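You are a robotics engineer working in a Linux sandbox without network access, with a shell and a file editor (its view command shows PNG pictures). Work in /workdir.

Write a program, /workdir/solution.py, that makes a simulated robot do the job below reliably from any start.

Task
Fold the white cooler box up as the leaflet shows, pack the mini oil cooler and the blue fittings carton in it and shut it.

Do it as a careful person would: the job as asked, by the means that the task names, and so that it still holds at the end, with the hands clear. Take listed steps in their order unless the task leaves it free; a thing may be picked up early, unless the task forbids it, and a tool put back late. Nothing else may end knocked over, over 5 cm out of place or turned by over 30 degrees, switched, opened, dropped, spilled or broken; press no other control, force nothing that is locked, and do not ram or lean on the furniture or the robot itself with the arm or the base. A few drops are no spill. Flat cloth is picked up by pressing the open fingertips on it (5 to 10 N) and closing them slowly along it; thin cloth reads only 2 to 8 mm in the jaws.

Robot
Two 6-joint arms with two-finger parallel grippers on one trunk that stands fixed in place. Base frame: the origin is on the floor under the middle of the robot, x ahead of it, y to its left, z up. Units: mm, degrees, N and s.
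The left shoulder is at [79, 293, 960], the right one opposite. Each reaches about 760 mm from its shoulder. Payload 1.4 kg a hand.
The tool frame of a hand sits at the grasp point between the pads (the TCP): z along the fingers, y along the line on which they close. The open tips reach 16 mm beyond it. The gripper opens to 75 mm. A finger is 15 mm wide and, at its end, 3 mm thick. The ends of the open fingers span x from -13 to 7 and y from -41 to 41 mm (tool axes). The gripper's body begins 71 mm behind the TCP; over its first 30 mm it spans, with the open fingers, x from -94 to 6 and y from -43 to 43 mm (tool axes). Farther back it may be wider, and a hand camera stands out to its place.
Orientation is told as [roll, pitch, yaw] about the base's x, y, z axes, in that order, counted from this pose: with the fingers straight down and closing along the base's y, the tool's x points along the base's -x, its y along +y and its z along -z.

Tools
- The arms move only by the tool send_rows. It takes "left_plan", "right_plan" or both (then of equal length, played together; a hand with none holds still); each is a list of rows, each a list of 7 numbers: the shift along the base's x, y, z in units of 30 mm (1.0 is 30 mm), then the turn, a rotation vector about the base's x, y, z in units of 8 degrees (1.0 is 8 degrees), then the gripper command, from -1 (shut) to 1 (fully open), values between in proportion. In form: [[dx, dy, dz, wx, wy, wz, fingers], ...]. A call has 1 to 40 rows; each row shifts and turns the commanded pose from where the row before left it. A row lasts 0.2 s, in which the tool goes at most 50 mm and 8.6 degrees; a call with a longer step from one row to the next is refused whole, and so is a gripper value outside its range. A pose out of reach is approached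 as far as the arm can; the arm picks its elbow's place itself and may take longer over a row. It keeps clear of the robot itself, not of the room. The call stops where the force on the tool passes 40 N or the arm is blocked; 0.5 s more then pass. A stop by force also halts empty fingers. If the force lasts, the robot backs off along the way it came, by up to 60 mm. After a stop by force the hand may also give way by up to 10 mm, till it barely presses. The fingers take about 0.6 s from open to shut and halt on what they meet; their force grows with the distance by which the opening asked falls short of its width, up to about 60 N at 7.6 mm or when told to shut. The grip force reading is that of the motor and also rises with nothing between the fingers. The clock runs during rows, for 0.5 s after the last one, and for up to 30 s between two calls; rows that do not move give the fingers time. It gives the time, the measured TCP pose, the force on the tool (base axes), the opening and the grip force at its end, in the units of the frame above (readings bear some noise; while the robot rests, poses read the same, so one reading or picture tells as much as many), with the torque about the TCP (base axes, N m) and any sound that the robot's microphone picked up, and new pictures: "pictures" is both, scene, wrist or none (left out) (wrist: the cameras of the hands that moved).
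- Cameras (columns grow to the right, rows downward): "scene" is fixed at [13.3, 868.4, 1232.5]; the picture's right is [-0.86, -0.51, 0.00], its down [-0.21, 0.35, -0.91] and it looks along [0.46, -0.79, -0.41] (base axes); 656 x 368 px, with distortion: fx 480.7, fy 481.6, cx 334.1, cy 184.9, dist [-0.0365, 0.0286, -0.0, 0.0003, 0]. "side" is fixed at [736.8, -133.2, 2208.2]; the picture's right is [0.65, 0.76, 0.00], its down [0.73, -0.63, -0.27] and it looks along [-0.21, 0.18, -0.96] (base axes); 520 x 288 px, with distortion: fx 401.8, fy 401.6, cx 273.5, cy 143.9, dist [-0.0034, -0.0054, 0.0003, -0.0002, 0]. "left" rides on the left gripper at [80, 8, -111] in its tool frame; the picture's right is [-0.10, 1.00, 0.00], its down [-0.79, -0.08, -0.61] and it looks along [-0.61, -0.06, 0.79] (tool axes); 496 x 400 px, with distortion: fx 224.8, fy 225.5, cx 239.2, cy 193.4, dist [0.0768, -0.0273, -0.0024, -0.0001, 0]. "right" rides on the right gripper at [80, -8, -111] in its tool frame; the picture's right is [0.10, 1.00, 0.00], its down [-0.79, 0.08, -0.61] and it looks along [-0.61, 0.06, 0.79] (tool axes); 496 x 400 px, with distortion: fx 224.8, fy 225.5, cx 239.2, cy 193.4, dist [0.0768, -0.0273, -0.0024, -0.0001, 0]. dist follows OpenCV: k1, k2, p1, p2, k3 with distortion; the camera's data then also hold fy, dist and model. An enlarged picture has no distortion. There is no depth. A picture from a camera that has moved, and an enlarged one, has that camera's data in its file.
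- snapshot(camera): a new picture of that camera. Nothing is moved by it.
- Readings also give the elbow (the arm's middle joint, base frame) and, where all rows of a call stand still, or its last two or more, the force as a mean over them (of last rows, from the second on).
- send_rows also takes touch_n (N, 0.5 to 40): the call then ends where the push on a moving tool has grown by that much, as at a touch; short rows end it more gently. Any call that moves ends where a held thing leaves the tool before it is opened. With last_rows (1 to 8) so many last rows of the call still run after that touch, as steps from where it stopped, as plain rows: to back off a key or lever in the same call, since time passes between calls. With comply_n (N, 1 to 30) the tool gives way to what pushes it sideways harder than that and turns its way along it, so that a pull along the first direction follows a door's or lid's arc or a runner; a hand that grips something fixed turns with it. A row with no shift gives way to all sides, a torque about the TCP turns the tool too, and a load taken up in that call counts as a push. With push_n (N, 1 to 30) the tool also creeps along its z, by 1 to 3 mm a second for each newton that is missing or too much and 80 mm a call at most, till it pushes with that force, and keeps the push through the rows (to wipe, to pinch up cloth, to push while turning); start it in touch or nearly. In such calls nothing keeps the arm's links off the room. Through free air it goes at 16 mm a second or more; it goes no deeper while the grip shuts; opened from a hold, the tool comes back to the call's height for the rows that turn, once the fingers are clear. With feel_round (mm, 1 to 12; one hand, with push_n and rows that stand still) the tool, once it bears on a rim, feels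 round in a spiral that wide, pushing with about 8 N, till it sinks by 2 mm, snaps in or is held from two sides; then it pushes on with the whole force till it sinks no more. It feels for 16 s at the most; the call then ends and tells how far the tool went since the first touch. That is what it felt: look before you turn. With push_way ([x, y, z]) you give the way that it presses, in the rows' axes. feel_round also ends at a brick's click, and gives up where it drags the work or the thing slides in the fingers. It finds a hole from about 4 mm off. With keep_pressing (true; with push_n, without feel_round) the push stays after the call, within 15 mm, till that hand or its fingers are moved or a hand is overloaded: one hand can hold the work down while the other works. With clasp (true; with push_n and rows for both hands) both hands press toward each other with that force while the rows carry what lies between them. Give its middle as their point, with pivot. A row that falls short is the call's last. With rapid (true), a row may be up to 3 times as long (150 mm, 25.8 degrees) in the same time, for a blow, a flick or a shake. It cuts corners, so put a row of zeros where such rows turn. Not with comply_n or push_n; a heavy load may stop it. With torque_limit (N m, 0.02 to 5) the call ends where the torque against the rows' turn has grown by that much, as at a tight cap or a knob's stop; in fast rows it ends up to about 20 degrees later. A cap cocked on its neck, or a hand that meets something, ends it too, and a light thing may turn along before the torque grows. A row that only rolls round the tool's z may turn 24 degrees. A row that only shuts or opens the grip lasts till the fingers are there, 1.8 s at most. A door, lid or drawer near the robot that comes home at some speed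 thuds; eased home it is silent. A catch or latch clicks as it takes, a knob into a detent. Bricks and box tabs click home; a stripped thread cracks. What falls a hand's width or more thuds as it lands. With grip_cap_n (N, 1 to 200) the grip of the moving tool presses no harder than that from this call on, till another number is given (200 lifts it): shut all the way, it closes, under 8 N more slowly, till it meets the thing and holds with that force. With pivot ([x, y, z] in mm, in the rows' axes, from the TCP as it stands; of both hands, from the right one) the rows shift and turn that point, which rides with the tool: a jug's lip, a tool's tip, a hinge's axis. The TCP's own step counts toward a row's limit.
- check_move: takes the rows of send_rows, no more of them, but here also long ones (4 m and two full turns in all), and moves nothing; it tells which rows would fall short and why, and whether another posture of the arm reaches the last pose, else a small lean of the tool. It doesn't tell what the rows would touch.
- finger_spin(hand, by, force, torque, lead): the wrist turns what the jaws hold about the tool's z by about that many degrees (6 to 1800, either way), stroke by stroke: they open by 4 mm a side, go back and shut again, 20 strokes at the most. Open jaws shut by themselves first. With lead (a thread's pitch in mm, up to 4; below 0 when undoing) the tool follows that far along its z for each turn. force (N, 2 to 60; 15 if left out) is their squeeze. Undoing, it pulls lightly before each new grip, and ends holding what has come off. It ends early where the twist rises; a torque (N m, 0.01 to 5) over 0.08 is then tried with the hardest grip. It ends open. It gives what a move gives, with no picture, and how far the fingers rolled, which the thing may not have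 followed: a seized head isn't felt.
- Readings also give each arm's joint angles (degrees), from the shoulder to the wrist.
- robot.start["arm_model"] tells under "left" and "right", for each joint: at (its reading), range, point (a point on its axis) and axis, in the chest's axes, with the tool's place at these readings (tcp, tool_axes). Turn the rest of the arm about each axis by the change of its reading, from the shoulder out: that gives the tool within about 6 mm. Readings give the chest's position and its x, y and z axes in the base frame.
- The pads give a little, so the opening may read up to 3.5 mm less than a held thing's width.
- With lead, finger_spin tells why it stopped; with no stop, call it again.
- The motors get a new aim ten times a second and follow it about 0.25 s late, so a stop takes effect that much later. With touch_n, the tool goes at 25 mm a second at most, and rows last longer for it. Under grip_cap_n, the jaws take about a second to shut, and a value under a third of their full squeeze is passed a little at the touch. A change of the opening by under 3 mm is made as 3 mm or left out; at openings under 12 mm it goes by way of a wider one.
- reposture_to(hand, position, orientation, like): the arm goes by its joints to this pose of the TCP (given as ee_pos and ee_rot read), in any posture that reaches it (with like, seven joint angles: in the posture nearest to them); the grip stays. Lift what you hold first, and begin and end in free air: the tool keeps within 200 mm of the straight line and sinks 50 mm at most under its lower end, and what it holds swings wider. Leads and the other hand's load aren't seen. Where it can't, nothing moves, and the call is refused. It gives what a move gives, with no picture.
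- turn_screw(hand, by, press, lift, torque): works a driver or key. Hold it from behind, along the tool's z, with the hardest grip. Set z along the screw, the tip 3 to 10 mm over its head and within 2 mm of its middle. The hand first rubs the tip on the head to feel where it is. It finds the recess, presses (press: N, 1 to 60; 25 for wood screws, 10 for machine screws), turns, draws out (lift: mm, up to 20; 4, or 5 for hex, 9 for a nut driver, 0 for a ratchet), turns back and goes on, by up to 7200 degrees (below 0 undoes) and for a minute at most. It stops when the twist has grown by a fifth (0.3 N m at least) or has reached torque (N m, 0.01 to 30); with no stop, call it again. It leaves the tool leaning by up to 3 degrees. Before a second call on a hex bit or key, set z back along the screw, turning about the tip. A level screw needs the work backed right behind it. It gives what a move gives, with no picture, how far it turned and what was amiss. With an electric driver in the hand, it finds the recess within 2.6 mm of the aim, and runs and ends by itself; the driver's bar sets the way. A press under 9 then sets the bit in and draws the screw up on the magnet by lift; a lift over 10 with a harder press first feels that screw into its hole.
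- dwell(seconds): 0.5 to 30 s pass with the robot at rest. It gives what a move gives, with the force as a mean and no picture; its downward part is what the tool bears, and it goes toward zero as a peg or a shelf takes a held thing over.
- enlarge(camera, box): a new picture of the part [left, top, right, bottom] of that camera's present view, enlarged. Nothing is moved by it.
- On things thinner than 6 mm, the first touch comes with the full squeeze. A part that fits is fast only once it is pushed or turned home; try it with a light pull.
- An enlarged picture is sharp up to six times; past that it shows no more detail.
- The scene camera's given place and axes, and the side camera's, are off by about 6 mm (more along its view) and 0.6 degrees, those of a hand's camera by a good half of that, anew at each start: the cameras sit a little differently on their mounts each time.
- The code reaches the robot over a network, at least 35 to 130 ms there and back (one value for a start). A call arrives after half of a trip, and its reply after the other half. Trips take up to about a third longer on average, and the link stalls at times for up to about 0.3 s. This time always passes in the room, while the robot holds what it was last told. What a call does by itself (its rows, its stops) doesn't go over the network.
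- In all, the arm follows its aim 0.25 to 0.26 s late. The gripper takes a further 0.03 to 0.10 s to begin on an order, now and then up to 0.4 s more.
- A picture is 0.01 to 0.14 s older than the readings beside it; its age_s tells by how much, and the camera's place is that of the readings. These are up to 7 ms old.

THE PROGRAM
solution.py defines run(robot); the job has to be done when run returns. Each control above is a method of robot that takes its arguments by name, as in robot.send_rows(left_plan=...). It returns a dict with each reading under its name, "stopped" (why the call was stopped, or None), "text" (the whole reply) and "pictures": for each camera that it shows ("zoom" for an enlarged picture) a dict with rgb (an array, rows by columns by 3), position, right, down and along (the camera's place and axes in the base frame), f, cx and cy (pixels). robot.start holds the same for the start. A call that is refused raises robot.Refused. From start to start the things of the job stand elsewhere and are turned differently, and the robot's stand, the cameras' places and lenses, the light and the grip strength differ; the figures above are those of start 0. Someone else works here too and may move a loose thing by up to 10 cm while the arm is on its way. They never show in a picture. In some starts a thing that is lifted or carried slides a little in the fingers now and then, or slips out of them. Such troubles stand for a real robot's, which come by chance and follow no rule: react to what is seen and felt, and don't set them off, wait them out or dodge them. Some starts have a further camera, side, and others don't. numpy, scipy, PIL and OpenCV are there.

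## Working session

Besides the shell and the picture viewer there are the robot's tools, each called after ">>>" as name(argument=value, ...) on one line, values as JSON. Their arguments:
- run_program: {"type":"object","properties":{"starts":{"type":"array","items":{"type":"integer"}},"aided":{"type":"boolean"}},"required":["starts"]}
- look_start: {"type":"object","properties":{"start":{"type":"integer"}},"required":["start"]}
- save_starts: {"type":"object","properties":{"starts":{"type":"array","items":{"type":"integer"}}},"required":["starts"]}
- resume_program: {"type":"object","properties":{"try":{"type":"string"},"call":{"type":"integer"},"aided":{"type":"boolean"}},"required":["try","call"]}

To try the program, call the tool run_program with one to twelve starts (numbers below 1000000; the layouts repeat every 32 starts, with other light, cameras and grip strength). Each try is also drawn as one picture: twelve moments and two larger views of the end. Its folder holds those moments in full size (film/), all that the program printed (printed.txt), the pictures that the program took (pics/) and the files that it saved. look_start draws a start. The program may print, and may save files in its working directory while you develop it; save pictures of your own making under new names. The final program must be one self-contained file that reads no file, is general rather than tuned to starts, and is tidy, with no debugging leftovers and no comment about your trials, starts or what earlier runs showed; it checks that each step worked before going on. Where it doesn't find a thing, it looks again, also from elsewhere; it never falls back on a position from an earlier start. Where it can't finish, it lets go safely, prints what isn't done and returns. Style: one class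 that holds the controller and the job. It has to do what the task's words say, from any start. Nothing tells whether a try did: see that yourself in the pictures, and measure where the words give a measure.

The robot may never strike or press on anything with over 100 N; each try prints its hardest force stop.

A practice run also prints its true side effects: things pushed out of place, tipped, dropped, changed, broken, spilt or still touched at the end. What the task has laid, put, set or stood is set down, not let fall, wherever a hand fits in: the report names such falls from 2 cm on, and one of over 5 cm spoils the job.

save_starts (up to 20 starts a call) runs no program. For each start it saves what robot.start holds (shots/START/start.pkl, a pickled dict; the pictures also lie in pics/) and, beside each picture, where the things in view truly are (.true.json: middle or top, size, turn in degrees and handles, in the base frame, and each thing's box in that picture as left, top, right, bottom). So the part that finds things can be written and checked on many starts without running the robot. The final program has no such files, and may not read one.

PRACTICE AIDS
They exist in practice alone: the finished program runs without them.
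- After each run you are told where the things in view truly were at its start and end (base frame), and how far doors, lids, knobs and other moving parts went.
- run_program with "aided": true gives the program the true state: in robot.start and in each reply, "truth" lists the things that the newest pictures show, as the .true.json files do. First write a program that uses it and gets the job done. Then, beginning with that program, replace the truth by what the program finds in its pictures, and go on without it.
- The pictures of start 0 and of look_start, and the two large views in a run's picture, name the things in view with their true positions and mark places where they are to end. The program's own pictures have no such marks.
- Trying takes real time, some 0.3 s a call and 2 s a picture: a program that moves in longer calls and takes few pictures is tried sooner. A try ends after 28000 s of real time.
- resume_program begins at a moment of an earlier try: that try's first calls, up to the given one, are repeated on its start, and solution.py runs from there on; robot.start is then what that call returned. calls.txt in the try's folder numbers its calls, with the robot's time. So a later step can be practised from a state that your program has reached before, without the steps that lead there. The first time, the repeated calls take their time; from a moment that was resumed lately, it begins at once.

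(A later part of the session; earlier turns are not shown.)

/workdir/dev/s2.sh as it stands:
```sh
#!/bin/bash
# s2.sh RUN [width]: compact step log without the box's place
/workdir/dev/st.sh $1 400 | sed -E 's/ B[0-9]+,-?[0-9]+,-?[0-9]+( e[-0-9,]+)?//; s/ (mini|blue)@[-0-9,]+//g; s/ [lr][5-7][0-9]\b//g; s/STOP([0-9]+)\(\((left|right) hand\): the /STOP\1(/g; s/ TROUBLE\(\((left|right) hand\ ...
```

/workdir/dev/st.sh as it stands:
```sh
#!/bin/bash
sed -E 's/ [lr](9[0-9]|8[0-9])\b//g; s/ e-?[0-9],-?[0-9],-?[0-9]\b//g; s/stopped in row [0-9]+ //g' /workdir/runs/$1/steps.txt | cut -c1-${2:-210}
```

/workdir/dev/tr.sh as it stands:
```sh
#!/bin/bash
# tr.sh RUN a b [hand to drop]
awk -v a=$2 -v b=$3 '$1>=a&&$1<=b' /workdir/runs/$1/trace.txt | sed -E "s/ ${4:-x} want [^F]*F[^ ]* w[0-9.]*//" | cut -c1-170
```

>>> run_program(starts=[18,19,32,34], aided=true)

```text
start 18: the program ran to its end; ended at 897 s after 549 calls; force stops 0; side effects: none; picture: runs/086_start18/film.png
truly, at the start (base frame, mm): white cooler box middle [453.0, 164.0, 741.0], turned -51.0 degrees; mini oil cooler middle [629.0, -194.0, 753.0], turned 5.0 degrees; white cooler box inside top [455.0, 165.0, 743.0], turned -51.0 degrees; blue fittings carton middle [643.0, -86.0, 753.0], turned 10.0 degrees; white cooler box left front ear middle [306.0, 192.0, 741.0], turned to -0.0 degrees (shut 90.0, open 0.0); white cooler box front wall middle [380.0, 105.0, 741.0], turned to -0.0 degrees (shut 90.0, open 0.0); white cooler box wall top middle [360.0, 88.0, 741.0], turned to -0.0 degrees (shut 90.0, open 0.0); white cooler box left side middle [382.0, 253.0, 741.0], turned to 0.0 degrees (shut 90.0, open 0.0); white cooler box inner wall middle [340.0, 72.0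, 741.0], turned to 0.0 degrees (shut 90.0, open 0.0); white cooler box left back ear middle [455.0, 311.0, 741.0], turned to 0.0 degrees (shut 90.0, open 0.0); white cooler box back wall middle [527.0, 223.0, 741.0], turned to -0.0 degrees (shut 90.0, open 0.0); white cooler box right front ear middle [450.0, 14.0, 741.0], turned to -0.0 degrees (shut 90.0, open 0.0); white cooler box right side middle [525.0, 75.0, 741.0], turned to 0.0 degrees (shut 90.0, open 0.0); white cooler box right back ear middle [598.0, 134.0, 741.0], turned to 0.0 degrees (shut 90.0, open 0.0); white cooler box left lid wing middle [533.0, 362.0, 741.0], turned to 0.0 degrees (shut 90.0, open 0.0); white cooler box lid middle [596.0, 279.0, 741.0], turned to 0.0 degrees (shut 90.0, open 0.0)
truly, at the end (base frame, mm): white cooler box middle [424.0, 13.0, 741.0], turned 13.0 degrees; mini oil cooler middle [417.0, 41.0, 756.0], turned 13.0 degrees; white cooler box inside top [424.0, 14.0, 743.0], turned 13.0 degrees; blue fittings carton middle [428.0, -13.0, 756.0], turned 12.0 degrees; white cooler box left back ear middle [344.0, 64.0, 764.0], turned to 89.4 degrees (shut 90.0, open 0.0); white cooler box left front ear middle [378.0, -68.0, 764.0], turned to 89.6 degrees (shut 90.0, open 0.0); white cooler box back wall middle [407.0, 83.0, 764.0], turned to 87.4 degrees (shut 90.0, open 0.0); white cooler box wall top middle [440.0, -54.0, 786.0], turned to 91.4 degrees (shut 90.0, open 0.0); white cooler box lid middle [422.0, 19.0, 783.0], turned to 95.4 degrees (shut 90.0, open 0.0); white cooler box front wall middle [440.0, -57.0, 764.0], turned to 89.4 degrees (shut 90.0, open 0.0); white cooler box inner wall middle [439.0, -50.0, 764.0], turned to 87.7 degrees (shut 90.0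, open 0.0); white cooler box right back ear middle [473.0, 94.0, 764.0], turned to 89.4 degrees (shut 90.0, open 0.0); white cooler box left side middle [335.0, -8.0, 764.0], turned to 89.7 degrees (shut 90.0, open 0.0); white cooler box lid flap middle [438.0, -46.0, 762.0], turned to 84.1 degrees (shut 90.0, open 0.0); white cooler box left lid wing middle [337.0, -2.0, 766.0], turned to 87.8 degrees (shut 90.0, open 0.0); white cooler box right front ear middle [501.0, -40.0, 764.0], turned to 89.6 degrees (shut 90.0, open 0.0)
truly, parts that move: white cooler box left front ear turns from 90 (shut) to 0 (open) degrees: -0 at the start, -14.9 to 151.6 on the way, 89.6 at the end; white cooler box front wall turns from 90 (shut) to 0 (open) degrees: -0 at the start, -0.3 to 90.6 on the way, 89.4 at the end; white cooler box wall top turns from 90 (shut) to 0 (open) degrees: -0 at the start, -0 to 97.6 on the way, 91.4 at the end; white cooler box left side turns from 90 (shut) to 0 (open) degrees: 0 at the start, 0 to 143.2 on the way, 89.7 at the end; white cooler box inner wall turns from 90 (shut) to 0 (open) degrees: 0 at the start, 0 to 109 on the way, 87.7 at the end; white cooler box left back ear turns from 90 (shut) to 0 (open) degrees: 0 at the start, -16 to 151.3 on the way, 89.4 at the end; white cooler box back wall turns from 90 (shut) to 0 (open) degrees: -0 at the start, -2.2 to 90.6 on the way, 87.4 at the end; white cooler box right front ear turns from 90 (shut) to 0 (open) degrees: -0 at the start, -76.1 to 149.1 on the way, 89.6 at the end
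 DONE t882 real 1722

start 19: the program ran to its end; ended at 1054 s after 627 calls; force stops 0; side effects: none; picture: runs/086_start19/film.png
truly, at the start (base frame, mm): white cooler box middle [488.0, 207.0, 741.0], turned -83.0 degrees; mini oil cooler middle [542.0, -76.0, 753.0], turned -28.0 degrees; white cooler box inside top [490.0, 207.0, 743.0], turned -83.0 degrees; blue fittings carton middle [369.0, -22.0, 753.0], turned -58.0 degrees; white cooler box inner wall middle [343.0, 190.0, 741.0], turned to 0.0 degrees (shut 90.0, open 0.0); white cooler box wall top middle [369.0, 193.0, 741.0], turned to -0.0 degrees (shut 90.0, open 0.0); white cooler box front wall middle [394.0, 196.0, 741.0], turned to -0.0 degrees (shut 90.0, open 0.0); white cooler box right front ear middle [405.0, 82.0, 741.0], turned to -0.0 degrees (shut 90.0, open 0.0); white cooler box left front ear middle [378.0, 309.0, 741.0], turned to -0.0 degrees (shut 90.0, open 0.0); white cooler box right side middle [502.0, 94.0, 741.0], turned to 0.0 degrees (shut 90.0, open 0.0); white cooler box left side middle [474.0, 320.0, 741.0], turned to 0.0 degrees (shut 90.0, open 0.0); white cooler box back wall middle [582.0, 218.0, 741.0], turned to -0.0 degrees (shut 90.0, open 0.0); white cooler box right back ear middle [594.0, 105.0, 741.0], turned to 0.0 degrees (shut 90.0, open 0.0); white cooler box left back ear middle [567.0, 331.0, 741.0], turned to 0.0 degrees (shut 90.0, open 0.0)
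truly, at the end (base frame, mm): white cooler box middle [413.0, 53.0, 741.0], turned 10.0 degrees; mini oil cooler middle [410.0, 79.0, 756.0], turned 10.0 degrees; white cooler box inside top [413.0, 55.0, 743.0], turned 10.0 degrees; blue fittings carton middle [402.0, 23.0, 756.0], turned -168.0 degrees; white cooler box left back ear middle [336.0, 109.0, 764.0], turned to 89.4 degrees (shut 90.0, open 0.0); white cooler box back wall middle [400.0, 125.0, 764.0], turned to 87.4 degrees (shut 90.0, open 0.0); white cooler box lid middle [412.0, 60.0, 783.0], turned to 95.4 degrees (shut 90.0, open 0.0); white cooler box left lid wing middle [328.0, 43.0, 766.0], turned to 94.7 degrees (shut 90.0, open 0.0); white cooler box left side middle [323.0, 37.0, 764.0], turned to 89.7 degrees (shut 90.0, open 0.0); white cooler box right back ear middle [466.0, 133.0, 764.0], turned to 89.4 degrees (shut 90.0, open 0.0); white cooler box left front ear middle [364.0, -25.0, 764.0], turned to 89.6 degrees (shut 90.0, open 0.0); white cooler box wall top middle [426.0, -14.0, 786.0], turned to 93.4 degrees (shut 90.0, open 0.0); white cooler box front wall middle [426.0, -17.0, 764.0], turned to 89.4 degrees (shut 90.0, open 0.0); white cooler box inner wall middle [425.0, -10.0, 764.0], turned to 85.8 degrees (shut 90.0, open 0.0); white cooler box right lid wing middle [497.0, 74.0, 766.0], turned to 93.9 degrees (shut 90.0, open 0.0); white cooler box lid flap middle [424.0, -6.0, 762.0], turned to 84.1 degrees (shut 90.0, open 0.0)
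truly, parts that move: white cooler box inner wall turns from 90 (shut) to 0 (open) degrees: 0 at the start, -0.5 to 107.6 on the way, 85.8 at the end; white cooler box wall top turns from 90 (shut) to 0 (open) degrees: -0 at the start, -0 to 97.8 on the way, 93.4 at the end; white cooler box front wall turns from 90 (shut) to 0 (open) degrees: -0 at the start, -0.2 to 90.6 on the way, 89.4 at the end; white cooler box right front ear turns from 90 (shut) to 0 (open) degrees: -0 at the start, -33.7 to 145 on the way, 89.6 at the end; white cooler box left front ear turns from 90 (shut) to 0 (open) degrees: -0 at the start, -37.6 to 151.6 on the way, 89.6 at the end; white cooler box right side turns from 90 (shut) to 0 (open) degrees: 0 at the start, -0.1 to 149.6 on the way, 89.7 at the end; white cooler box left side turns from 90 (shut) to 0 (open) degrees: 0 at the start, 0 to 150.6 on the way, 89.7 at the end; white cooler box back wall turns from 90 (shut) to 0 (open) degrees: -0 at the start, -0.9 to 90.6 on the way, 87.4 at the end
 DONE t1042 real 1945

start 32: the program ran to its end; ended at 1148 s after 644 calls; force stops 1, the hardest at 40 N; side effects: none; picture: runs/086_start32/film.png
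truly, at the start (base frame, mm): white cooler box middle [494.0, 169.0, 741.0], turned -20.0 degrees; mini oil cooler middle [511.0, -96.0, 753.0], turned -24.0 degrees; white cooler box inside top [494.0, 171.0, 743.0], turned -20.0 degrees; blue fittings carton middle [360.0, -95.0, 753.0], turned -100.0 degrees; white cooler box left side middle [387.0, 209.0, 741.0], turned to 0.0 degrees (shut 90.0, open 0.0); white cooler box left front ear middle [353.0, 118.0, 741.0], turned to -0.0 degrees (shut 90.0, open 0.0); white cooler box left back ear middle [419.0, 296.0, 741.0], turned to 0.0 degrees (shut 90.0, open 0.0); white cooler box front wall middle [461.0, 81.0, 741.0], turned to -0.0 degrees (shut 90.0, open 0.0); white cooler box wall top middle [452.0, 56.0, 741.0], turned to -0.0 degrees (shut 90.0, open 0.0); white cooler box inner wall middle [443.0, 33.0, 741.0], turned to 0.0 degrees (shut 90.0, open 0.0); white cooler box back wall middle [526.0, 258.0, 741.0], turned to -0.0 degrees (shut 90.0, open 0.0); white cooler box left lid wing middle [461.0, 380.0, 741.0], turned to 0.0 degrees (shut 90.0, open 0.0); white cooler box lid middle [557.0, 341.0, 741.0], turned to 0.0 degrees (shut 90.0, open 0.0); white cooler box right side middle [601.0, 130.0, 741.0], turned to 0.0 degrees (shut 90.0, open 0.0); white cooler box right front ear middle [567.0, 39.0, 741.0], turned to -0.0 degrees (shut 90.0, open 0.0); white cooler box right back ear middle [633.0, 218.0, 741.0], turned to 0.0 degrees (shut 90.0, open 0.0)
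truly, at the end (base frame, mm): white cooler box middle [411.0, 57.0, 741.0], turned 12.0 degrees; mini oil cooler middle [407.0, 81.0, 756.0], turned 13.0 degrees; white cooler box inside top [411.0, 58.0, 743.0], turned 12.0 degrees; blue fittings carton middle [398.0, 27.0, 756.0], turned -169.0 degrees; white cooler box left back ear middle [333.0, 110.0, 764.0], turned to 89.4 degrees (shut 90.0, open 0.0); white cooler box back wall middle [396.0, 128.0, 764.0], turned to 87.4 degrees (shut 90.0, open 0.0); white cooler box lid middle [410.0, 64.0, 783.0], turned to 95.4 degrees (shut 90.0, open 0.0); white cooler box left lid wing middle [325.0, 44.0, 766.0], turned to 89.1 degrees (shut 90.0, open 0.0); white cooler box left side middle [322.0, 38.0, 764.0], turned to 90.6 degrees (shut 90.0, open 0.0); white cooler box right back ear middle [462.0, 137.0, 764.0], turned to 89.4 degrees (shut 90.0, open 0.0); white cooler box left front ear middle [364.0, -23.0, 764.0], turned to 89.6 degrees (shut 90.0, open 0.0); white cooler box wall top middle [426.0, -10.0, 786.0], turned to 93.9 degrees (shut 90.0, open 0.0); white cooler box front wall middle [426.0, -14.0, 764.0], turned to 89.4 degrees (shut 90.0, open 0.0); white cooler box inner wall middle [425.0, -7.0, 764.0], turned to 85.2 degrees (shut 90.0, open 0.0); white cooler box lid flap middle [424.0, -2.0, 762.0], turned to 84.1 degrees (shut 90.0, open 0.0); white cooler box right lid wing middle [494.0, 79.0, 766.0], turned to 93.9 degrees (shut 90.0, open 0.0)
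truly, parts that move: white cooler box left side turns from 90 (shut) to 0 (open) degrees: 0 at the start, 0 to 162 on the way, 90.6 at the end; white cooler box left front ear turns from 90 (shut) to 0 (open) degrees: -0 at the start, -76.9 to 151.6 on the way, 89.6 at the end; white cooler box left back ear turns from 90 (shut) to 0 (open) degrees: 0 at the start, -77.3 to 151.6 on the way, 89.4 at the end; white cooler box front wall turns from 90 (shut) to 0 (open) degrees: -0 at the start, -1 to 90.6 on the way, 89.4 at the end; white cooler box wall top turns from 90 (shut) to 0 (open) degrees: -0 at the start, -0.1 to 98.5 on the way, 93.9 at the end; white cooler box inner wall turns from 90 (shut) to 0 (open) degrees: 0 at the start, 0 to 105.2 on the way, 85.2 at the end; white cooler box back wall turns from 90 (shut) to 0 (open) degrees: -0 at the start, -0.5 to 90.6 on the way, 87.4 at the end; white cooler box left lid wing turns from 90 (shut) to 0 (open) degrees: 0 at the start, -0.1 to 152.9 on the way, 89.1 at the end
 DONE t1130 real 2139

start 34: the program ran to its end; ended at 1668 s after 747 calls; force stops 0; side effects: none; picture: runs/086_start34/film.png
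truly, at the start (base frame, mm): white cooler box middle [399.0, 226.0, 741.0], turned -40.0 degrees; mini oil cooler middle [420.0, -91.0, 753.0], turned 22.0 degrees; white cooler box inside top [400.0, 227.0, 743.0], turned -40.0 degrees; blue fittings carton middle [328.0, 9.0, 753.0], turned 11.0 degrees; white cooler box left side middle [312.0, 300.0, 741.0], turned to 0.0 degrees (shut 90.0, open 0.0); white cooler box left front ear middle [249.0, 226.0, 741.0], turned to -0.0 degrees (shut 90.0, open 0.0); white cooler box left back ear middle [372.0, 371.0, 741.0], turned to 0.0 degrees (shut 90.0, open 0.0); white cooler box front wall middle [337.0, 154.0, 741.0], turned to -0.0 degrees (shut 90.0, open 0.0); white cooler box back wall middle [460.0, 297.0, 741.0], turned to -0.0 degrees (shut 90.0, open 0.0); white cooler box wall top middle [321.0, 134.0, 741.0], turned to -0.0 degrees (shut 90.0, open 0.0); white cooler box inner wall middle [304.0, 115.0, 741.0], turned to 0.0 degrees (shut 90.0, open 0.0); white cooler box left lid wing middle [440.0, 435.0, 741.0], turned to 0.0 degrees (shut 90.0, open 0.0); white cooler box lid middle [517.0, 365.0, 741.0], turned to 0.0 degrees (shut 90.0, open 0.0); white cooler box right side middle [485.0, 152.0, 741.0], turned to 0.0 degrees (shut 90.0, open 0.0); white cooler box right front ear middle [423.0, 78.0, 741.0], turned to -0.0 degrees (shut 90.0, open 0.0); white cooler box right back ear middle [546.0, 223.0, 741.0], turned to 0.0 degrees (shut 90.0, open 0.0)
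truly, at the end (base frame, mm): white cooler box middle [341.0, 28.0, 741.0], turned 16.0 degrees; mini oil cooler middle [592.0, -170.0, 753.0], turned -1.0 degrees; white cooler box inside top [340.0, 29.0, 743.0], turned 16.0 degrees; blue fittings carton middle [434.0, -181.0, 753.0], turned -1.0 degrees; white cooler box right lid wing middle [390.0, 235.0, 742.0], turned to 0.2 degrees (shut 90.0, open 0.0); white cooler box lid flap middle [268.0, 285.0, 742.0], turned to 0.2 degrees (shut 90.0, open 0.0); white cooler box lid middle [291.0, 204.0, 742.0], turned to -0.1 degrees (shut 90.0, open 0.0); white cooler box right back ear middle [385.0, 112.0, 763.0], turned to 86.8 degrees (shut 90.0, open 0.0); white cooler box back wall middle [315.0, 118.0, 742.0], turned to 0.1 degrees (shut 90.0, open 0.0); white cooler box inner wall middle [364.0, -55.0, 802.0], turned to 15.4 degrees (shut 90.0, open 0.0); white cooler box wall top middle [367.0, -67.0, 780.0], turned to 54.6 degrees (shut 90.0, open 0.0); white cooler box right side middle [428.0, 52.0, 764.0], turned to 91.8 degrees (shut 90.0, open 0.0); white cooler box left back ear middle [258.0, 76.0, 764.0], turned to 87.4 degrees (shut 90.0, open 0.0); white cooler box left lid wing middle [190.0, 179.0, 742.0], turned to 0.2 degrees (shut 90.0, open 0.0); white cooler box front wall middle [364.0, -55.0, 759.0], turned to 51.5 degrees (shut 90.0, open 0.0); white cooler box left front ear middle [298.0, -56.0, 764.0], turned to 88.0 degrees (shut 90.0, open 0.0)
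truly, parts that move: white cooler box left side turns from 90 (shut) to 0 (open) degrees: 0 at the start, 0 to 148.7 on the way, 89.3 at the end; white cooler box left front ear turns from 90 (shut) to 0 (open) degrees: -0 at the start, -29.7 to 151.9 on the way, 88 at the end; white cooler box left back ear turns from 90 (shut) to 0 (open) degrees: 0 at the start, -30.4 to 152.2 on the way, 87.4 at the end; white cooler box front wall turns from 90 (shut) to 0 (open) degrees: -0 at the start, -0.3 to 90.6 on the way, 51.5 at the end; white cooler box back wall turns from 90 (shut) to 0 (open) degrees: -0 at the start, -0.5 to 1.2 on the way, 0.1 at the end; white cooler box wall top turns from 90 (shut) to 0 (open) degrees: -0 at the start, -0 to 98.9 on the way, 54.6 at the end; white cooler box inner wall turns from 90 (shut) to 0 (open) degrees: 0 at the start, 0 to 34 on the way, 15.4 at the end; white cooler box left lid wing turns from 90 (shut) to 0 (open) degrees: 0 at the start, -0.1 to 0.3 on the way, 0.2 at the end
 UNFINISHED Unfinished('lock the front wall') t1668 real 3130
```

```bash
cd /workdir; for r in 34 ; do echo == $r; dev/s2.sh 086_start$r 260; done; for r in 18 19 32; do echo == $r; dev/s2.sh 086_start$r 300 | grep -i "TROUBLE\|STOP\|roll\|seat\|NOTALL\|turn.S\|nip.S"; done
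```

```text
== 34
 ffl1 ffr0 ffr1 r0! edges 230,-205 [18 t16]
 >380,215,-105 >375,215,-80 >375,215,-80 shiftblu:L(0,-1,0,24) [38 t46]
 slid to 375,215,-80 [47 t62]
 nipLS:L(0,0,-1,50) LS19+0 [62 t85]
 turnLS:L(48,0,-1,15) LS89-3 LF-14+3? LB-15+4? [76 t130]
 >380,215,-105 carry:L(LS,20,0,-1) [89 t149]
 nipRS:L(0,0,1,50) l47 RS18+1 [102 t171]
 turnRS:L(0,-12,1,15) RS94-0 RF-44+33? RB-44+33? [116 t218]
 >352,35,9 shiftmin:R(24,-1,0,24) r0! [138 t249]
 shiftblu:R(0,-1,0,24) r31! [154 t271]
 carry:R(RS,20,30,-1) [166 t289]
 earRF:R(0,1,0,152) RS89+0 RF85-0 [182 t323]
 earLF:R(-12,-1,28,152) LF88-0 [203 t362]
 earLB:R(0,-1,0,152) r48! r0! LB88+0 [221 t404]
 earRB:L(12,1,0,152) RS82-0 RB76+1 [242 t448]
 earRB:L(0,1,0,152) RS88-0 RB87+0 [262 t494]
 nipWT:R(26,0,1,42) WT11-2 [274 t517]
 hoistWT:R(22,-37,1,28,75) FW30+2 [294 t558]
 roll:R(20,0,-1) TROUBLE(the inner wall does not go down) DECIDE(51,36,28) r0!! FW52+0 WT54-13 IW8+15 [334 t643]
 roll:R(0,0,-1) TROUBLE(the inner wall does not go down) DECIDE(51,46,19) r0! r46! WT54-6 IW9+6 [373 t732]
 roll:R(20,12,-1) l49 TROUBLE(the inner wall does not go down) DECIDE(51,51,13) r0!! [413 t851]
 roll:R(-20,0,-1) TROUBLE(the inner wall does not go down) DECIDE(51,54,10) r0!! [454 t960]
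 roll:R(0,12,-1) TROUBLE(the inner wall does not go down) DECIDE(51,56,9) r0!! [496 t1077]
 roll:R(0,-12,-1) TROUBLE(the inner wall does not go down) DECIDE(52,38,30) r0! r47! WT54-12 IW13+12 [538 t1196]
 roll:R(0,0,-1) TROUBLE(the inner wall does not go down) DECIDE(52,39,30) r0! r47! WT54-11 IW13+11 [577 t1318]
 roll:R(20,0,-1) TROUBLE(the inner wall does not go down) DECIDE(51,46,22) r40 r0!! IW13+5 [617 t1431]
 roll:R(-20,-12,-1) TROUBLE(the inner wall does not go down) DECIDE(52,39,31) r0! r48! WT55-12 IW14+12 [657 t1549]
 roll:R(-20,12,-1) TROUBLE(the inner wall does not go down) DECIDE(51,40,31) r0! r46! WT55-11 IW15+12 [695 t1668]
 UNFINISHED Unfinished('lock the front wall')
== 18
 nipRS:R(48,0,1,50) STOP36(held thing lef) RS18+1 [38 t52]
 turnRS:R(0,-12,1,15) RF-42+31? RS96-2 RB-42+31? [56 t101]
 nipLS:R(48,0,-1,50) LS25-0 RF-42+31? RB-42+31? [84 t144]
 turnLS:R(0,22,-1,15) LF-1-10? LS86+1 LB-5+1 RF-42+30? [99 t193]
 earLF:R(0,-1,28,152) TROUBLE(things have moved) [139 t264]
 roll:R(20,0,-1) DECIDE(90,80,100) FW90+0 WT76+4 LS88-1 IW103-3 RF90+0 [267 t493]
 seat:L(0,0,-1) HEARD(click, click) WT92-1 IW87+1 [279 t520]
 push:L(0,0,-90,32) tuck:R(0,12,-1) stop:L(0,0,-1) DECIDE(88,94,86) BW87+0 RB89-4 LID95-1 TK84+2 [497 t882]
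== 19
 nipLS:L(0,0,-1,50) l42 STOP36(held thing left) LS18+3 [38 t55]
 turnLS:L(48,12,-1,15) LF-18+7? LS90-1 LB-19-0 [55 t105]
 nipRS:L(0,0,1,50) STOP77(held thing left) l0! RS21-1 [82 t143]
 turnRS:L(0,-12,1,15) RF-16+5? RS89-0 RB-17+6? [100 t193]
 >352,35,9 shiftmin:R(36,-1,0,24) STOP110(held thing left) RF-16+5? RB-17+6? [111 t211]
 earLB:R(0,-1,0,152) NOTALLOWED earLB:R(0,-1,28,152) LB87-0 [229 t427]
 roll:R(20,0,-1) HEARD(click, click) DECIDE(89,79,100) IW100-0 WT79+1 FW90-0 RF90+0 RS90+0 [319 t604]
 seat:L(0,0,-1) IW85+3 WT94-3 [331 t628]
 push:L(0,0,-90,32) r43 tuck:R(0,12,-1) stop:L(0,0,-1) DECIDE(88,95,86) BW87+0 RB89-3 LID95-0 TK84+2 [564 t1042]
== 32
 nipLS:L(0,0,-1,50) STOP45(force on the to) LS20+3 [47 t70]
 turnLS:L(48,12,-1,15) LS97-0 LF-44+33? LB-44+0 [65 t122]
 nipRS:L(0,0,1,50) LF-43+32? RS26-1 [100 t175]
 turnRS:L(0,-22,1,15) LF-43+32? RS88+1 RF-12+2? RB-13-1 [116 t225]
 earLF:R(0,-1,28,152) TROUBLE(things have moved) [191 t354]
 earLB:R(12,-1,0,152) NOTALLOWED earLB:R(12,-1,28,152) NOTALLOWED earLB:L(0,1,0,70) LB35+1 [256 t510]
 roll:R(20,0,-1) HEARD(click, click) DECIDE(89,79,100) FW90-1 WT80-0 IW99+1 RF90+0 [353 t718]
 seat:L(0,0,-1) WT94-3 IW85+3 [362 t737]
 push:L(0,-15,-90,32) tuck:R(0,12,-1) stop:L(0,0,-1) DECIDE(88,95,86) BW87+0 LID95+0 RB89-3 TK84+2 [580 t1130]
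```

```bash
cd /workdir; dev/tr.sh 086_start34 294 334 l | cut -c1-200; echo; dev/tr.sh 086_start32 322 350 l | cut -c1-200
```

```text
295 t566 r want 20,-158,98 at 20,-159,100 F2,-0,1 w36.8 |  B340,28,16 t0
298 t568 |  B340,28,16 t0
299 t569 |  B340,28,16 t0
300 t571 |  B340,28,16 t0
301 t572 r want 20,-158,48 at 21,-158,50 F-0,0,-1 w36.8 |  B340,28,16 t0
302 t573 r want 20,-158,48 at 19,-158,47 F1,-0,-1 w36.8 |  B340,28,16 t0
303 t574 r want 20,-158,48 at 20,-159,47 F-0,1,-1 w36.8 |  B340,28,16 t0
305 t576 r want 20,-158,48 at 20,-158,47 F-1,-1,0 w36.8 |  B340,28,16 t0
306 t577 r want 20,-158,48 at 20,-158,49 F1,-0,-0 w36.8 |  B340,28,16 t0
307 t578 r want 20,-137,36 at 21,-138,39 F0,-1,-1 w36.8 |  B340,28,16 t0
308 t579 r want 20,-125,49 at 17,-127,45 F-1,1,1 w36.8 | FW36 B340,28,16 t0
309 t580 r want 20,-97,68 at 18,-100,63 F-3,3,1 w36.8 | FW59 WT16 B340,28,16 t0
310 t581 r want 20,-62,71 at 17,-62,67 F-2,2,0 w36.8 | LF90 FW90 WT20 IW6 RF90 B340,28,16 t0
311 t582 r want 20,-50,63 at 17,-53,60 F1,4,-7 w36.8 | WT39 IW13 B340,28,16 t0
312 t584 r want 20,-49,54 at 17,-51,53 F1,1,-7 w31.2 | WT58 B340,28,16 t0
313 t585 r want 20,-47,45 at 18,-51,45 F2,0,-6 w31.2 | LS89 WT80 B340,28,16 t0
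314 t587 r want 20,-46,36 at 18,-51,38 F2,-1,-11 w31.2 | LS90 WT98 IW17 RS90 B340,28,16 t0
315 t588 r want 20,-47,24 at 17,-50,35 F0,0,-14 w30.9 | IW24 B340,28,16 t0
316 t590 r want 20,-49,111 at 23,-50,107 F-0,0,1 w42.9 | LF88 FW52 WT54 IW8 RF88 B340,28,16 t0
317 t593 |  B340,28,16 t0
318 t598 r want -81,-187,239 at -79,-190,235 F-2,-1,-0 w74.8 |  B340,28,16 t0
323 t620 r want -84,-188,239 at -85,-190,237 F-1,1,0 w74.8 |  B340,28,16 t0
326 t631 r want -70,-193,239 at -72,-191,239 F0,-0,0 w74.8 |  B340,28,16 t0
329 t637 r want -12,-242,288 at -11,-241,289 F2,-1,1 w74.8 |  B340,28,16 t0
332 t643 r want -58,-322,228 at -59,-322,228 F-0,0,-1 w74.8 |  B340,28,16 t0

324 t676 r want 20,-154,103 at 17,-153,103 F2,-1,0 w37.1 |  B349,48,14 t0
327 t681 |  B349,48,14 t0
328 t684 |  B349,48,14 t0
329 t685 r want 20,-154,56 at 22,-155,57 F0,0,-1 w37.1 |  B349,48,14 t0
330 t686 r want 20,-154,56 at 19,-154,55 F-0,-1,-1 w37.1 |  B349,48,14 t0
332 t687 r want 20,-154,56 at 19,-154,56 F0,-0,-1 w37.1 |  B349,48,14 t0
333 t688 r want 20,-135,41 at 18,-135,41 F1,-1,-2 w37.1 |  B349,48,14 t0
334 t690 r want 20,-122,53 at 17,-123,48 F0,1,-0 w37.1 | FW38 B349,48,14 t0
335 t691 r want 20,-94,69 at 19,-97,65 F1,2,1 w37.1 | FW62 WT12 B349,48,14 t0
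336 t692 r want 20,-61,71 at 19,-63,66 F-1,2,1 w37.1 | LF90 FW90 WT14 IW13 RF90 B349,48,14 t0
337 t693 r want 20,-51,63 at 18,-57,62 F2,4,-6 w37.1 | WT26 IW20 B349,48,14 t0
338 t694 r want 20,-49,54 at 17,-57,57 F2,2,-8 w31.3 | WT34 IW23 B349,48,14 t0
339 t696 r want 20,-47,45 at 17,-53,49 F2,-1,-9 w31.3 | WT61 B349,48,14 t0
340 t697 r want 20,-46,36 at 18,-53,37 F2,-1,-10 w31.3 | WT98 RS90 B349,48,14 t0
341 t699 r want 20,-47,24 at 16,-46,15 F1,-1,-5 w31.3 | IW50 B349,48,14 t0
342 t701 r want 20,-61,22 at 15,-51,13 F1,2,-1 w21.1 | FW89 WT96 IW63 B349,48,14 t0
343 t703 r want 20,-61,22 at 16,-57,14 F2,2,-1 w8.5 | FW90 WT75 IW105 RS89 B349,47,14 t0
344 t704 r want 20,-62,21 at 15,-57,12 F4,5,-4 w9.2 | WT78 IW102 B349,47,14 t0
345 t706 r want 20,-63,20 at 16,-57,13 F3,7,-4 w10.9 | WT80 IW101 B349,47,15 t1
346 t708 r want 20,-62,21 at 16,-57,14 F-2,1,-0 w9.2 |  B349,47,15 t0
347 t710 r want 20,-62,76 at 18,-61,73 F0,0,1 w32.3 | FW90 IW99 B349,47,15 t0
348 t712 r want 20,-62,109 at 18,-60,108 F0,0,1 w32.3 |  B349,47,15 t0
349 t718 r want -79,-198,239 at -79,-198,239 F-3,-0,-1 w74.5 |  B349,47,15 t0
```

```bash
cd /workdir; cat dev/rl.py | head -30; cat dev/tr.sh; python3 dev/rl.py 78 2>&1 | cut -c1-220 | tail -70
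```

```text
import glob,re,sys
for f in sorted(glob.glob('/workdir/runs/0[789][0-9]_*/trace.txt')+glob.glob('/workdir/runs/1[0-9][0-9]_*/trace.txt')):
    run=f.split('/')[-2]
    if int(run[:3])<int(sys.argv[1]): continue
    L=open(f).read().split('\n'); st={}; seq=[]
    for l in L:
        if l.startswith('##'):
            if 'roll:' in l: print(run,re.search(r'roll:\S+',l).group(0),' '.join(seq[-8:]),'|',' '.join(re.findall(r'HEARD\([^)]*\)|TROUBLE\([^)]*\)',l))[:60])
            seq=[]; continue
        if '|' not in l or 'STOPTEXT' in l: continue
        a,b=l.split('|')[:2]; st.update({k:int(v) for k,v in re.findall(r'\b(FW|WT|IW)(-?\d+)',b)})
        m=re.search(r'r want (-?\d+),(-?\d+),(-?\d+) at \S+ F\S+ w(\d+)',a)
        if m and int(m.group(3))<120: seq.append('%s/%s/%s:w%s'%(st.get('FW'),st.get('WT'),st.get('IW'),m.group(4)))
#!/bin/bash
# tr.sh RUN a b [hand to drop]
awk -v a=$2 -v b=$3 '$1>=a&&$1<=b' /workdir/runs/$1/trace.txt | sed -E "s/ ${4:-x} want [^F]*F[^ ]* w[0-9.]*//" | cut -c1-170
078_start8 roll:R(0,0,-1) 52/32/69:w31 52/32/69:w31 52/32/69:w31 52/32/69:w31 37/39/82:w31 0/28/82:w4 28/34/76:w15 28/32/69:w15 | TROUBLE(the wall is not in the fingers)
078_start8 roll:R(0,25,-1) 28/32/69:w32 28/32/69:w32 28/32/69:w32 28/32/69:w32 21/32/69:w32 21/32/69:w0 21/32/69:w13 21/32/69:w13 | TROUBLE(the wall is not in the fingers)
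078_start8 roll:R(-20,12,-1) 21/32/69:w31 21/32/69:w31 21/32/69:w31 20/32/69:w31 20/32/69:w0 20/32/69:w12 20/32/69:w12 | TROUBLE(the wall is not in the fingers)
078_start8 roll:R(20,12,-1) 0/44/120:w31 0/36/112:w10 0/38/108:w8 0/38/106:w6 0/38/108:w5 0/36/99:w5 22/32/69:w32 22/32/69:w32 | 
078_start8 roll:R(20,0,-1) 22/32/69:w32 22/32/69:w32 22/32/69:w32 22/32/69:w32 18/31/68:w32 18/31/68:w1 18/31/68:w12 18/31/68:w12 | TROUBLE(the wall is not in the fingers)
078_start8 roll:R(-20,0,-1) 18/31/68:w32 18/31/68:w32 18/31/68:w32 18/31/68:w32 18/31/68:w32 18/31/68:w0 18/31/68:w13 18/31/68:w13 | TROUBLE(the wall is not in the fingers)
078_start8 roll:R(-20,25,-1) 18/31/68:w31 18/31/68:w31 18/31/68:w31 18/31/68:w31 18/31/68:w31 18/31/68:w0 18/31/68:w12 18/31/68:w12 | TROUBLE(the wall is not in the fingers)
078_start9 roll:R(20,0,-1) 88/97/52:w30 90/71/109:w9 90/74/106:w9 90/76/104:w9 90/79/101:w17 90/79/101:w9 90/79/100:w31 90/79/100:w31 | HEARD(click, click)
080_start11 roll:R(-20,25,-1) 44/15/5:w37 43/16/6:w30 43/16/6:w30 40/24/11:w30 46/26/13:w31 89/1/-4:w2 74/12/4:w12 44/11/4:w12 | TROUBLE(the wall is not in the fingers)
080_start12 roll:R(20,0,-1) 88/97/60:w30 90/70/111:w8 90/74/107:w9 90/76/104:w10 90/79/101:w11 90/79/101:w8 90/79/100:w31 90/79/100:w31 | HEARD(click, click)
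080_start3 roll:R(20,0,-1) 88/96/63:w18 88/79/88:w13 90/70/108:w9 90/74/106:w9 90/80/101:w10 90/77/104:w9 90/77/102:w32 90/77/102:w32 | HEARD(click, click)
080_start8 roll:R(20,0,-1) 88/97/52:w31 90/70/110:w8 90/74/107:w9 90/75/105:w9 90/78/102:w11 90/76/104:w8 90/76/102:w31 90/76/102:w31 | 
081_start10 roll:R(20,0,-1) 91/98/41:w30 91/98/59:w19 91/70/110:w8 91/75/106:w9 91/80/100:w11 91/80/100:w9 89/80/99:w32 89/80/99:w32 | HEARD(click, click)
081_start11 roll:R(-20,25,-1) 88/98/47:w30 88/94/65:w18 90/70/109:w9 90/74/106:w9 90/80/101:w11 90/80/101:w9 90/80/100:w32 90/80/100:w32 | HEARD(click, click)
081_start13 roll:R(20,0,-1) 90/98/51:w30 90/94/65:w21 90/74/107:w8 90/77/104:w9 90/80/101:w10 90/80/101:w9 90/80/100:w31 90/80/100:w31 | HEARD(click, click)
081_start4 roll:R(20,0,-1) 90/96/62:w19 90/73/97:w12 90/73/108:w8 90/75/105:w9 90/80/101:w11 90/80/101:w9 90/80/100:w32 90/80/100:w32 | HEARD(click, click)
082_start0 roll:R(20,0,-1) 86/20/11:w37 90/30/17:w37 90/36/19:w30 85/77/19:w30 84/91/21:w30 84/91/23:w30 84/68/13:w42 49/50/10:w42 | TROUBLE(the inner wall does not go down)
082_start0 roll:R(0,0,-1) 81/70/11:w37 81/74/11:w37 74/82/15:w31 73/92/16:w31 73/92/18:w31 73/92/19:w31 80/69/12:w42 49/52/10:w42 | TROUBLE(the inner wall does not go down)
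082_start0 roll:R(20,12,-1) 82/73/12:w37 82/76/12:w37 76/83/15:w31 75/92/15:w31 75/91/18:w31 75/90/20:w31 82/71/12:w42 49/53/10:w42 | TROUBLE(the inner wall does not go down)
082_start0 roll:R(-20,0,-1) 81/74/12:w36 81/78/12:w36 76/85/15:w31 76/92/15:w31 76/91/18:w31 76/90/20:w30 80/70/12:w42 49/54/10:w42 | TROUBLE(the inner wall does not go down)
082_start0 roll:R(0,25,-1) 49/60/11:w36 | TROUBLE(something is not where it was)
082_start0 roll:R(-20,12,-1) 49/54/10:w36 | TROUBLE(something is not where it was)
082_start0 roll:R(20,25,-1) 49/56/10:w36 | TROUBLE(something is not where it was)
082_start0 roll:R(0,12,-1) 49/56/10:w36 | TROUBLE(something is not where it was)
082_start0 roll:R(0,25,-1) 49/56/10:w36 | TROUBLE(something is not where it was)
082_start1 roll:R(-20,12,-1) 91/98/48:w31 89/96/63:w20 90/72/108:w8 90/75/106:w8 90/75/106:w8 90/75/106:w8 90/77/102:w32 90/77/102:w32 | 
082_start14 roll:R(0,0,-1) 91/98/52:w28 89/95/64:w21 90/77/103:w8 90/78/102:w9 90/78/102:w9 90/78/102:w9 90/78/101:w31 90/78/101:w31 | 
083_start0 roll:R(20,0,-1) 88/98/27:w30 88/98/46:w30 88/97/62:w17 88/76/92:w13 88/70/108:w9 88/70/110:w8 88/70/109:w32 52/54/62:w32 | 
083_start0 roll:R(0,0,-1) 48/58/65:w37 60/56/65:w37 60/56/65:w37 64/43/79:w32 65/38/84:w33 65/38/84:w33 65/38/84:w32 52/54/62:w44 | TROUBLE(the inner wall does not go down)
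083_start0 roll:R(0,25,-1) 48/58/65:w37 60/55/67:w37 60/55/67:w37 66/22/99:w34 68/14/106:w34 68/14/106:w34 68/16/104:w34 51/43/62:w47 | TROUBLE(the inner wall does not go down)
083_start0 roll:R(-20,12,-1) 63/53/69:w37 63/52/70:w37 63/52/70:w37 68/24/99:w32 69/20/103:w33 71/18/105:w33 72/16/108:w33 52/43/62:w46 | TROUBLE(the inner wall does not go down)
083_start0 roll:R(0,12,-1) 64/53/68:w37 64/52/69:w37 64/52/69:w37 69/30/94:w32 71/22/101:w31 72/20/104:w31 74/18/107:w31 51/43/62:w43 | TROUBLE(the inner wall does not go down)
083_start0 roll:R(-20,25,-1) 60/53/69:w36 60/51/71:w37 60/51/72:w37 66/20/102:w33 68/15/107:w33 69/15/107:w33 70/15/107:w34 51/42/62:w46 | TROUBLE(the inner wall does not go down)
083_start0 roll:R(-20,0,-1) 62/53/69:w37 62/53/69:w37 62/53/69:w37 66/30/93:w32 68/23/100:w32 69/23/101:w32 70/20/103:w32 52/42/62:w44 | TROUBLE(the inner wall does not go down)
083_start0 roll:R(20,12,-1) 62/52/68:w37 62/52/70:w37 62/52/70:w37 64/41/81:w31 66/36/87:w31 66/36/88:w31 66/36/88:w31 52/42/62:w42 | TROUBLE(the inner wall does not go down)
083_start0 roll:R(0,-12,-1) 62/51/68:w36 63/52/70:w36 63/52/70:w37 66/34/88:w31 67/28/95:w31 67/27/96:w31 69/26/98:w31 52/42/62:w43 | TROUBLE(the inner wall does not go down)
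083_start16 roll:R(0,0,-1) 89/80/12:w31 86/94/16:w31 88/98/46:w31 88/94/65:w18 90/70/108:w9 90/72/108:w8 90/77/102:w31 90/77/102:w31 | 
083_start2 roll:R(20,0,-1) 90/92/14:w30 90/98/20:w30 90/98/49:w30 90/96/63:w20 90/70/110:w8 90/73/107:w8 90/70/108:w31 52/54/61:w31 | 
083_start2 roll:R(0,0,-1) 55/58/64:w37 60/58/64:w37 60/58/64:w37 66/36/86:w33 68/30/91:w33 68/30/91:w34 70/28/93:w34 52/54/61:w45 | TROUBLE(the inner wall does not go down)
083_start2 roll:R(-20,0,-1) 12/76/74:w29 16/76/80:w29 0/71/80:w32 0/76/84:w30 0/60/71:w9 0/57/60:w4 18/54/60:w31 18/54/60:w31 | 
083_start2 roll:R(20,12,-1) 54/43/81:w33 47/54/70:w37 50/54/70:w37 62/24/98:w34 62/24/98:w34 62/24/98:w34 62/27/94:w35 25/51/61:w47 | TROUBLE(the inner wall does not go down)
083_start2 roll:R(0,25,-1) 0/52/64:w37 0/51/61:w37 15/48/52:w30 10/48/52:w30 8/48/52:w30 0/54/52:w30 2/73/26:w2 24/41/47:w14 | TROUBLE(the wall is not in the fingers)
083_start2 roll:R(0,12,-1) 33/56/61:w37 32/60/66:w37 34/62/66:w37 44/42/84:w32 40/58/69:w30 40/60/68:w30 40/61/66:w30 24/51/60:w41 | TROUBLE(the inner wall does not go down)
083_start2 roll:R(-20,-12,-1) 60/33/90:w34 51/54/66:w37 57/56/66:w37 64/32/90:w34 66/25/96:w34 66/25/96:w34 66/25/96:w34 27/51/60:w47 | TROUBLE(the inner wall does not go down)
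083_start2 roll:R(-20,12,-1) 65/20/100:w35 50/51/73:w38 58/51/71:w38 65/20/101:w35 66/16/104:w35 66/16/104:w36 66/20/99:w36 28/44/60:w49 | TROUBLE(the inner wall does not go down)
083_start2 roll:R(-20,25,-1) 42/55/67:w37 55/54/69:w37 57/54/69:w37 64/21/99:w34 65/18/102:w35 65/18/102:w35 65/22/98:w35 28/44/60:w47 | TROUBLE(the inner wall does not go down)
083_start2 roll:R(20,25,-1) 41/56/68:w36 50/55/69:w36 54/55/69:w37 62/26/96:w34 63/22/99:w34 63/22/99:w34 63/28/93:w34 28/44/60:w46 | TROUBLE(the inner wall does not go down)
084_start11 roll:R(0,0,-1) 88/98/49:w30 88/94/65:w19 90/70/110:w8 90/68/110:w9 90/68/110:w9 90/73/107:w9 90/76/103:w31 90/76/103:w31 | 
084_start15 roll:R(20,0,-1) 90/98/50:w31 89/94/65:w21 90/72/108:w8 90/70/110:w9 90/70/110:w9 90/73/107:w8 90/70/107:w32 52/52/62:w32 | 
084_start15 roll:R(0,0,-1) 88/71/85:w31 88/75/90:w31 90/73/108:w8 90/76/105:w8 90/77/104:w9 90/76/105:w8 90/76/103:w31 90/76/103:w31 | 
084_start5 roll:R(0,0,-1) 90/98/45:w30 89/96/63:w19 90/70/110:w8 90/69/110:w9 90/69/110:w9 90/73/107:w8 90/70/107:w32 52/53/62:w32 | 
084_start5 roll:R(20,0,-1) 88/72/87:w31 88/76/89:w31 90/71/109:w8 90/73/107:w8 90/74/106:w9 90/74/106:w8 90/75/104:w32 90/75/104:w32 | 
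084_start7 roll:R(0,0,-1) 91/98/51:w28 89/96/63:w21 90/72/109:w8 90/72/109:w10 90/72/109:w10 90/74/107:w8 90/76/103:w31 90/76/103:w31 | 
085_start17 roll:R(20,0,-1) 87/98/49:w30 87/94/65:w20 90/71/110:w8 90/74/106:w9 90/78/103:w10 90/77/104:w9 90/77/102:w32 90/77/102:w32 | 
085_start35 roll:R(20,0,-1) 91/98/59:w18 91/78/90:w13 91/70/108:w9 91/73/108:w9 91/79/101:w10 91/79/101:w9 90/79/100:w31 90/79/100:w31 | HEARD(click, click)
085_start40 roll:R(20,0,-1) 91/98/34:w29 89/98/59:w18 89/71/101:w11 89/73/107:w9 89/80/101:w10 89/80/101:w9 90/80/100:w32 90/80/100:w32 | HEARD(click, click)
085_start44 roll:R(20,0,-1) 90/98/48:w29 89/96/62:w20 90/70/110:w8 90/74/106:w9 90/80/101:w11 90/80/101:w9 90/80/100:w31 90/80/100:w31 | HEARD(click, click)
086_start18 roll:R(20,0,-1) 88/98/42:w30 88/95/64:w17 90/70/108:w9 90/71/109:w9 90/78/102:w10 90/72/108:w9 90/76/103:w32 90/76/103:w32 | 
086_start19 roll:R(20,0,-1) 88/98/44:w31 88/96/62:w18 90/70/102:w11 90/73/108:w9 90/80/101:w10 90/78/102:w8 90/78/100:w31 90/78/100:w31 | HEARD(click, click)
086_start32 roll:R(20,0,-1) 90/98/50:w31 89/96/63:w21 90/75/105:w8 90/78/102:w9 90/80/101:w10 90/80/101:w9 90/80/99:w32 90/80/99:w32 | HEARD(click, click)
086_start34 roll:R(20,0,-1) 59/16/4:w36 90/20/6:w36 90/39/13:w36 90/58/13:w31 90/80/13:w31 90/98/17:w31 90/98/24:w30 52/54/8:w42 | TROUBLE(the inner wall does not go down)
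086_start34 roll:R(0,0,-1) 68/65/8:w36 81/77/11:w37 81/80/11:w37 76/92/16:w31 76/92/16:w31 76/89/21:w31 76/88/23:w31 52/54/9:w42 | TROUBLE(the inner wall does not go down)
086_start34 roll:R(20,12,-1) 70/62/9:w36 83/73/11:w36 83/78/11:w36 77/92/15:w32 77/92/17:w32 77/89/21:w32 78/88/24:w28 52/54/10:w41 | TROUBLE(the inner wall does not go down)
086_start34 roll:R(-20,0,-1) 68/62/10:w37 82/74/12:w37 81/80/13:w37 75/92/16:w30 75/92/18:w30 75/89/22:w30 75/87/24:w30 52/54/11:w41 | TROUBLE(the inner wall does not go down)
086_start34 roll:R(0,12,-1) 69/63/11:w36 82/73/12:w36 82/77/12:w37 75/91/16:w31 75/92/16:w31 75/89/21:w31 75/87/24:w31 52/54/11:w43 | TROUBLE(the inner wall does not go down)
086_start34 roll:R(0,-12,-1) 67/62/11:w37 79/75/13:w37 81/83/14:w37 79/91/18:w30 79/91/18:w30 79/88/24:w30 80/85/30:w30 52/54/13:w42 | TROUBLE(the inner wall does not go down)
086_start34 roll:R(0,0,-1) 67/64/13:w37 79/73/15:w37 79/80/16:w37 74/90/19:w31 74/90/21:w31 74/87/25:w31 74/86/27:w31 52/54/13:w43 | TROUBLE(the inner wall does not go down)
086_start34 roll:R(20,0,-1) 67/62/13:w37 80/75/15:w37 80/80/16:w37 76/90/20:w30 76/88/22:w30 76/86/27:w30 76/86/28:w30 52/54/13:w42 | TROUBLE(the inner wall does not go down)
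086_start34 roll:R(-20,-12,-1) 70/65/13:w37 85/71/14:w37 85/78/16:w37 81/90/20:w30 81/89/24:w30 81/87/27:w30 83/86/33:w30 52/55/14:w41 | TROUBLE(the inner wall does not go down)
086_start34 roll:R(-20,12,-1) 67/68/16:w36 82/76/17:w36 81/79/17:w37 76/89/21:w31 76/87/24:w31 76/85/28:w31 77/82/34:w31 52/55/15:w42 | TROUBLE(the inner wall does not go down)
```

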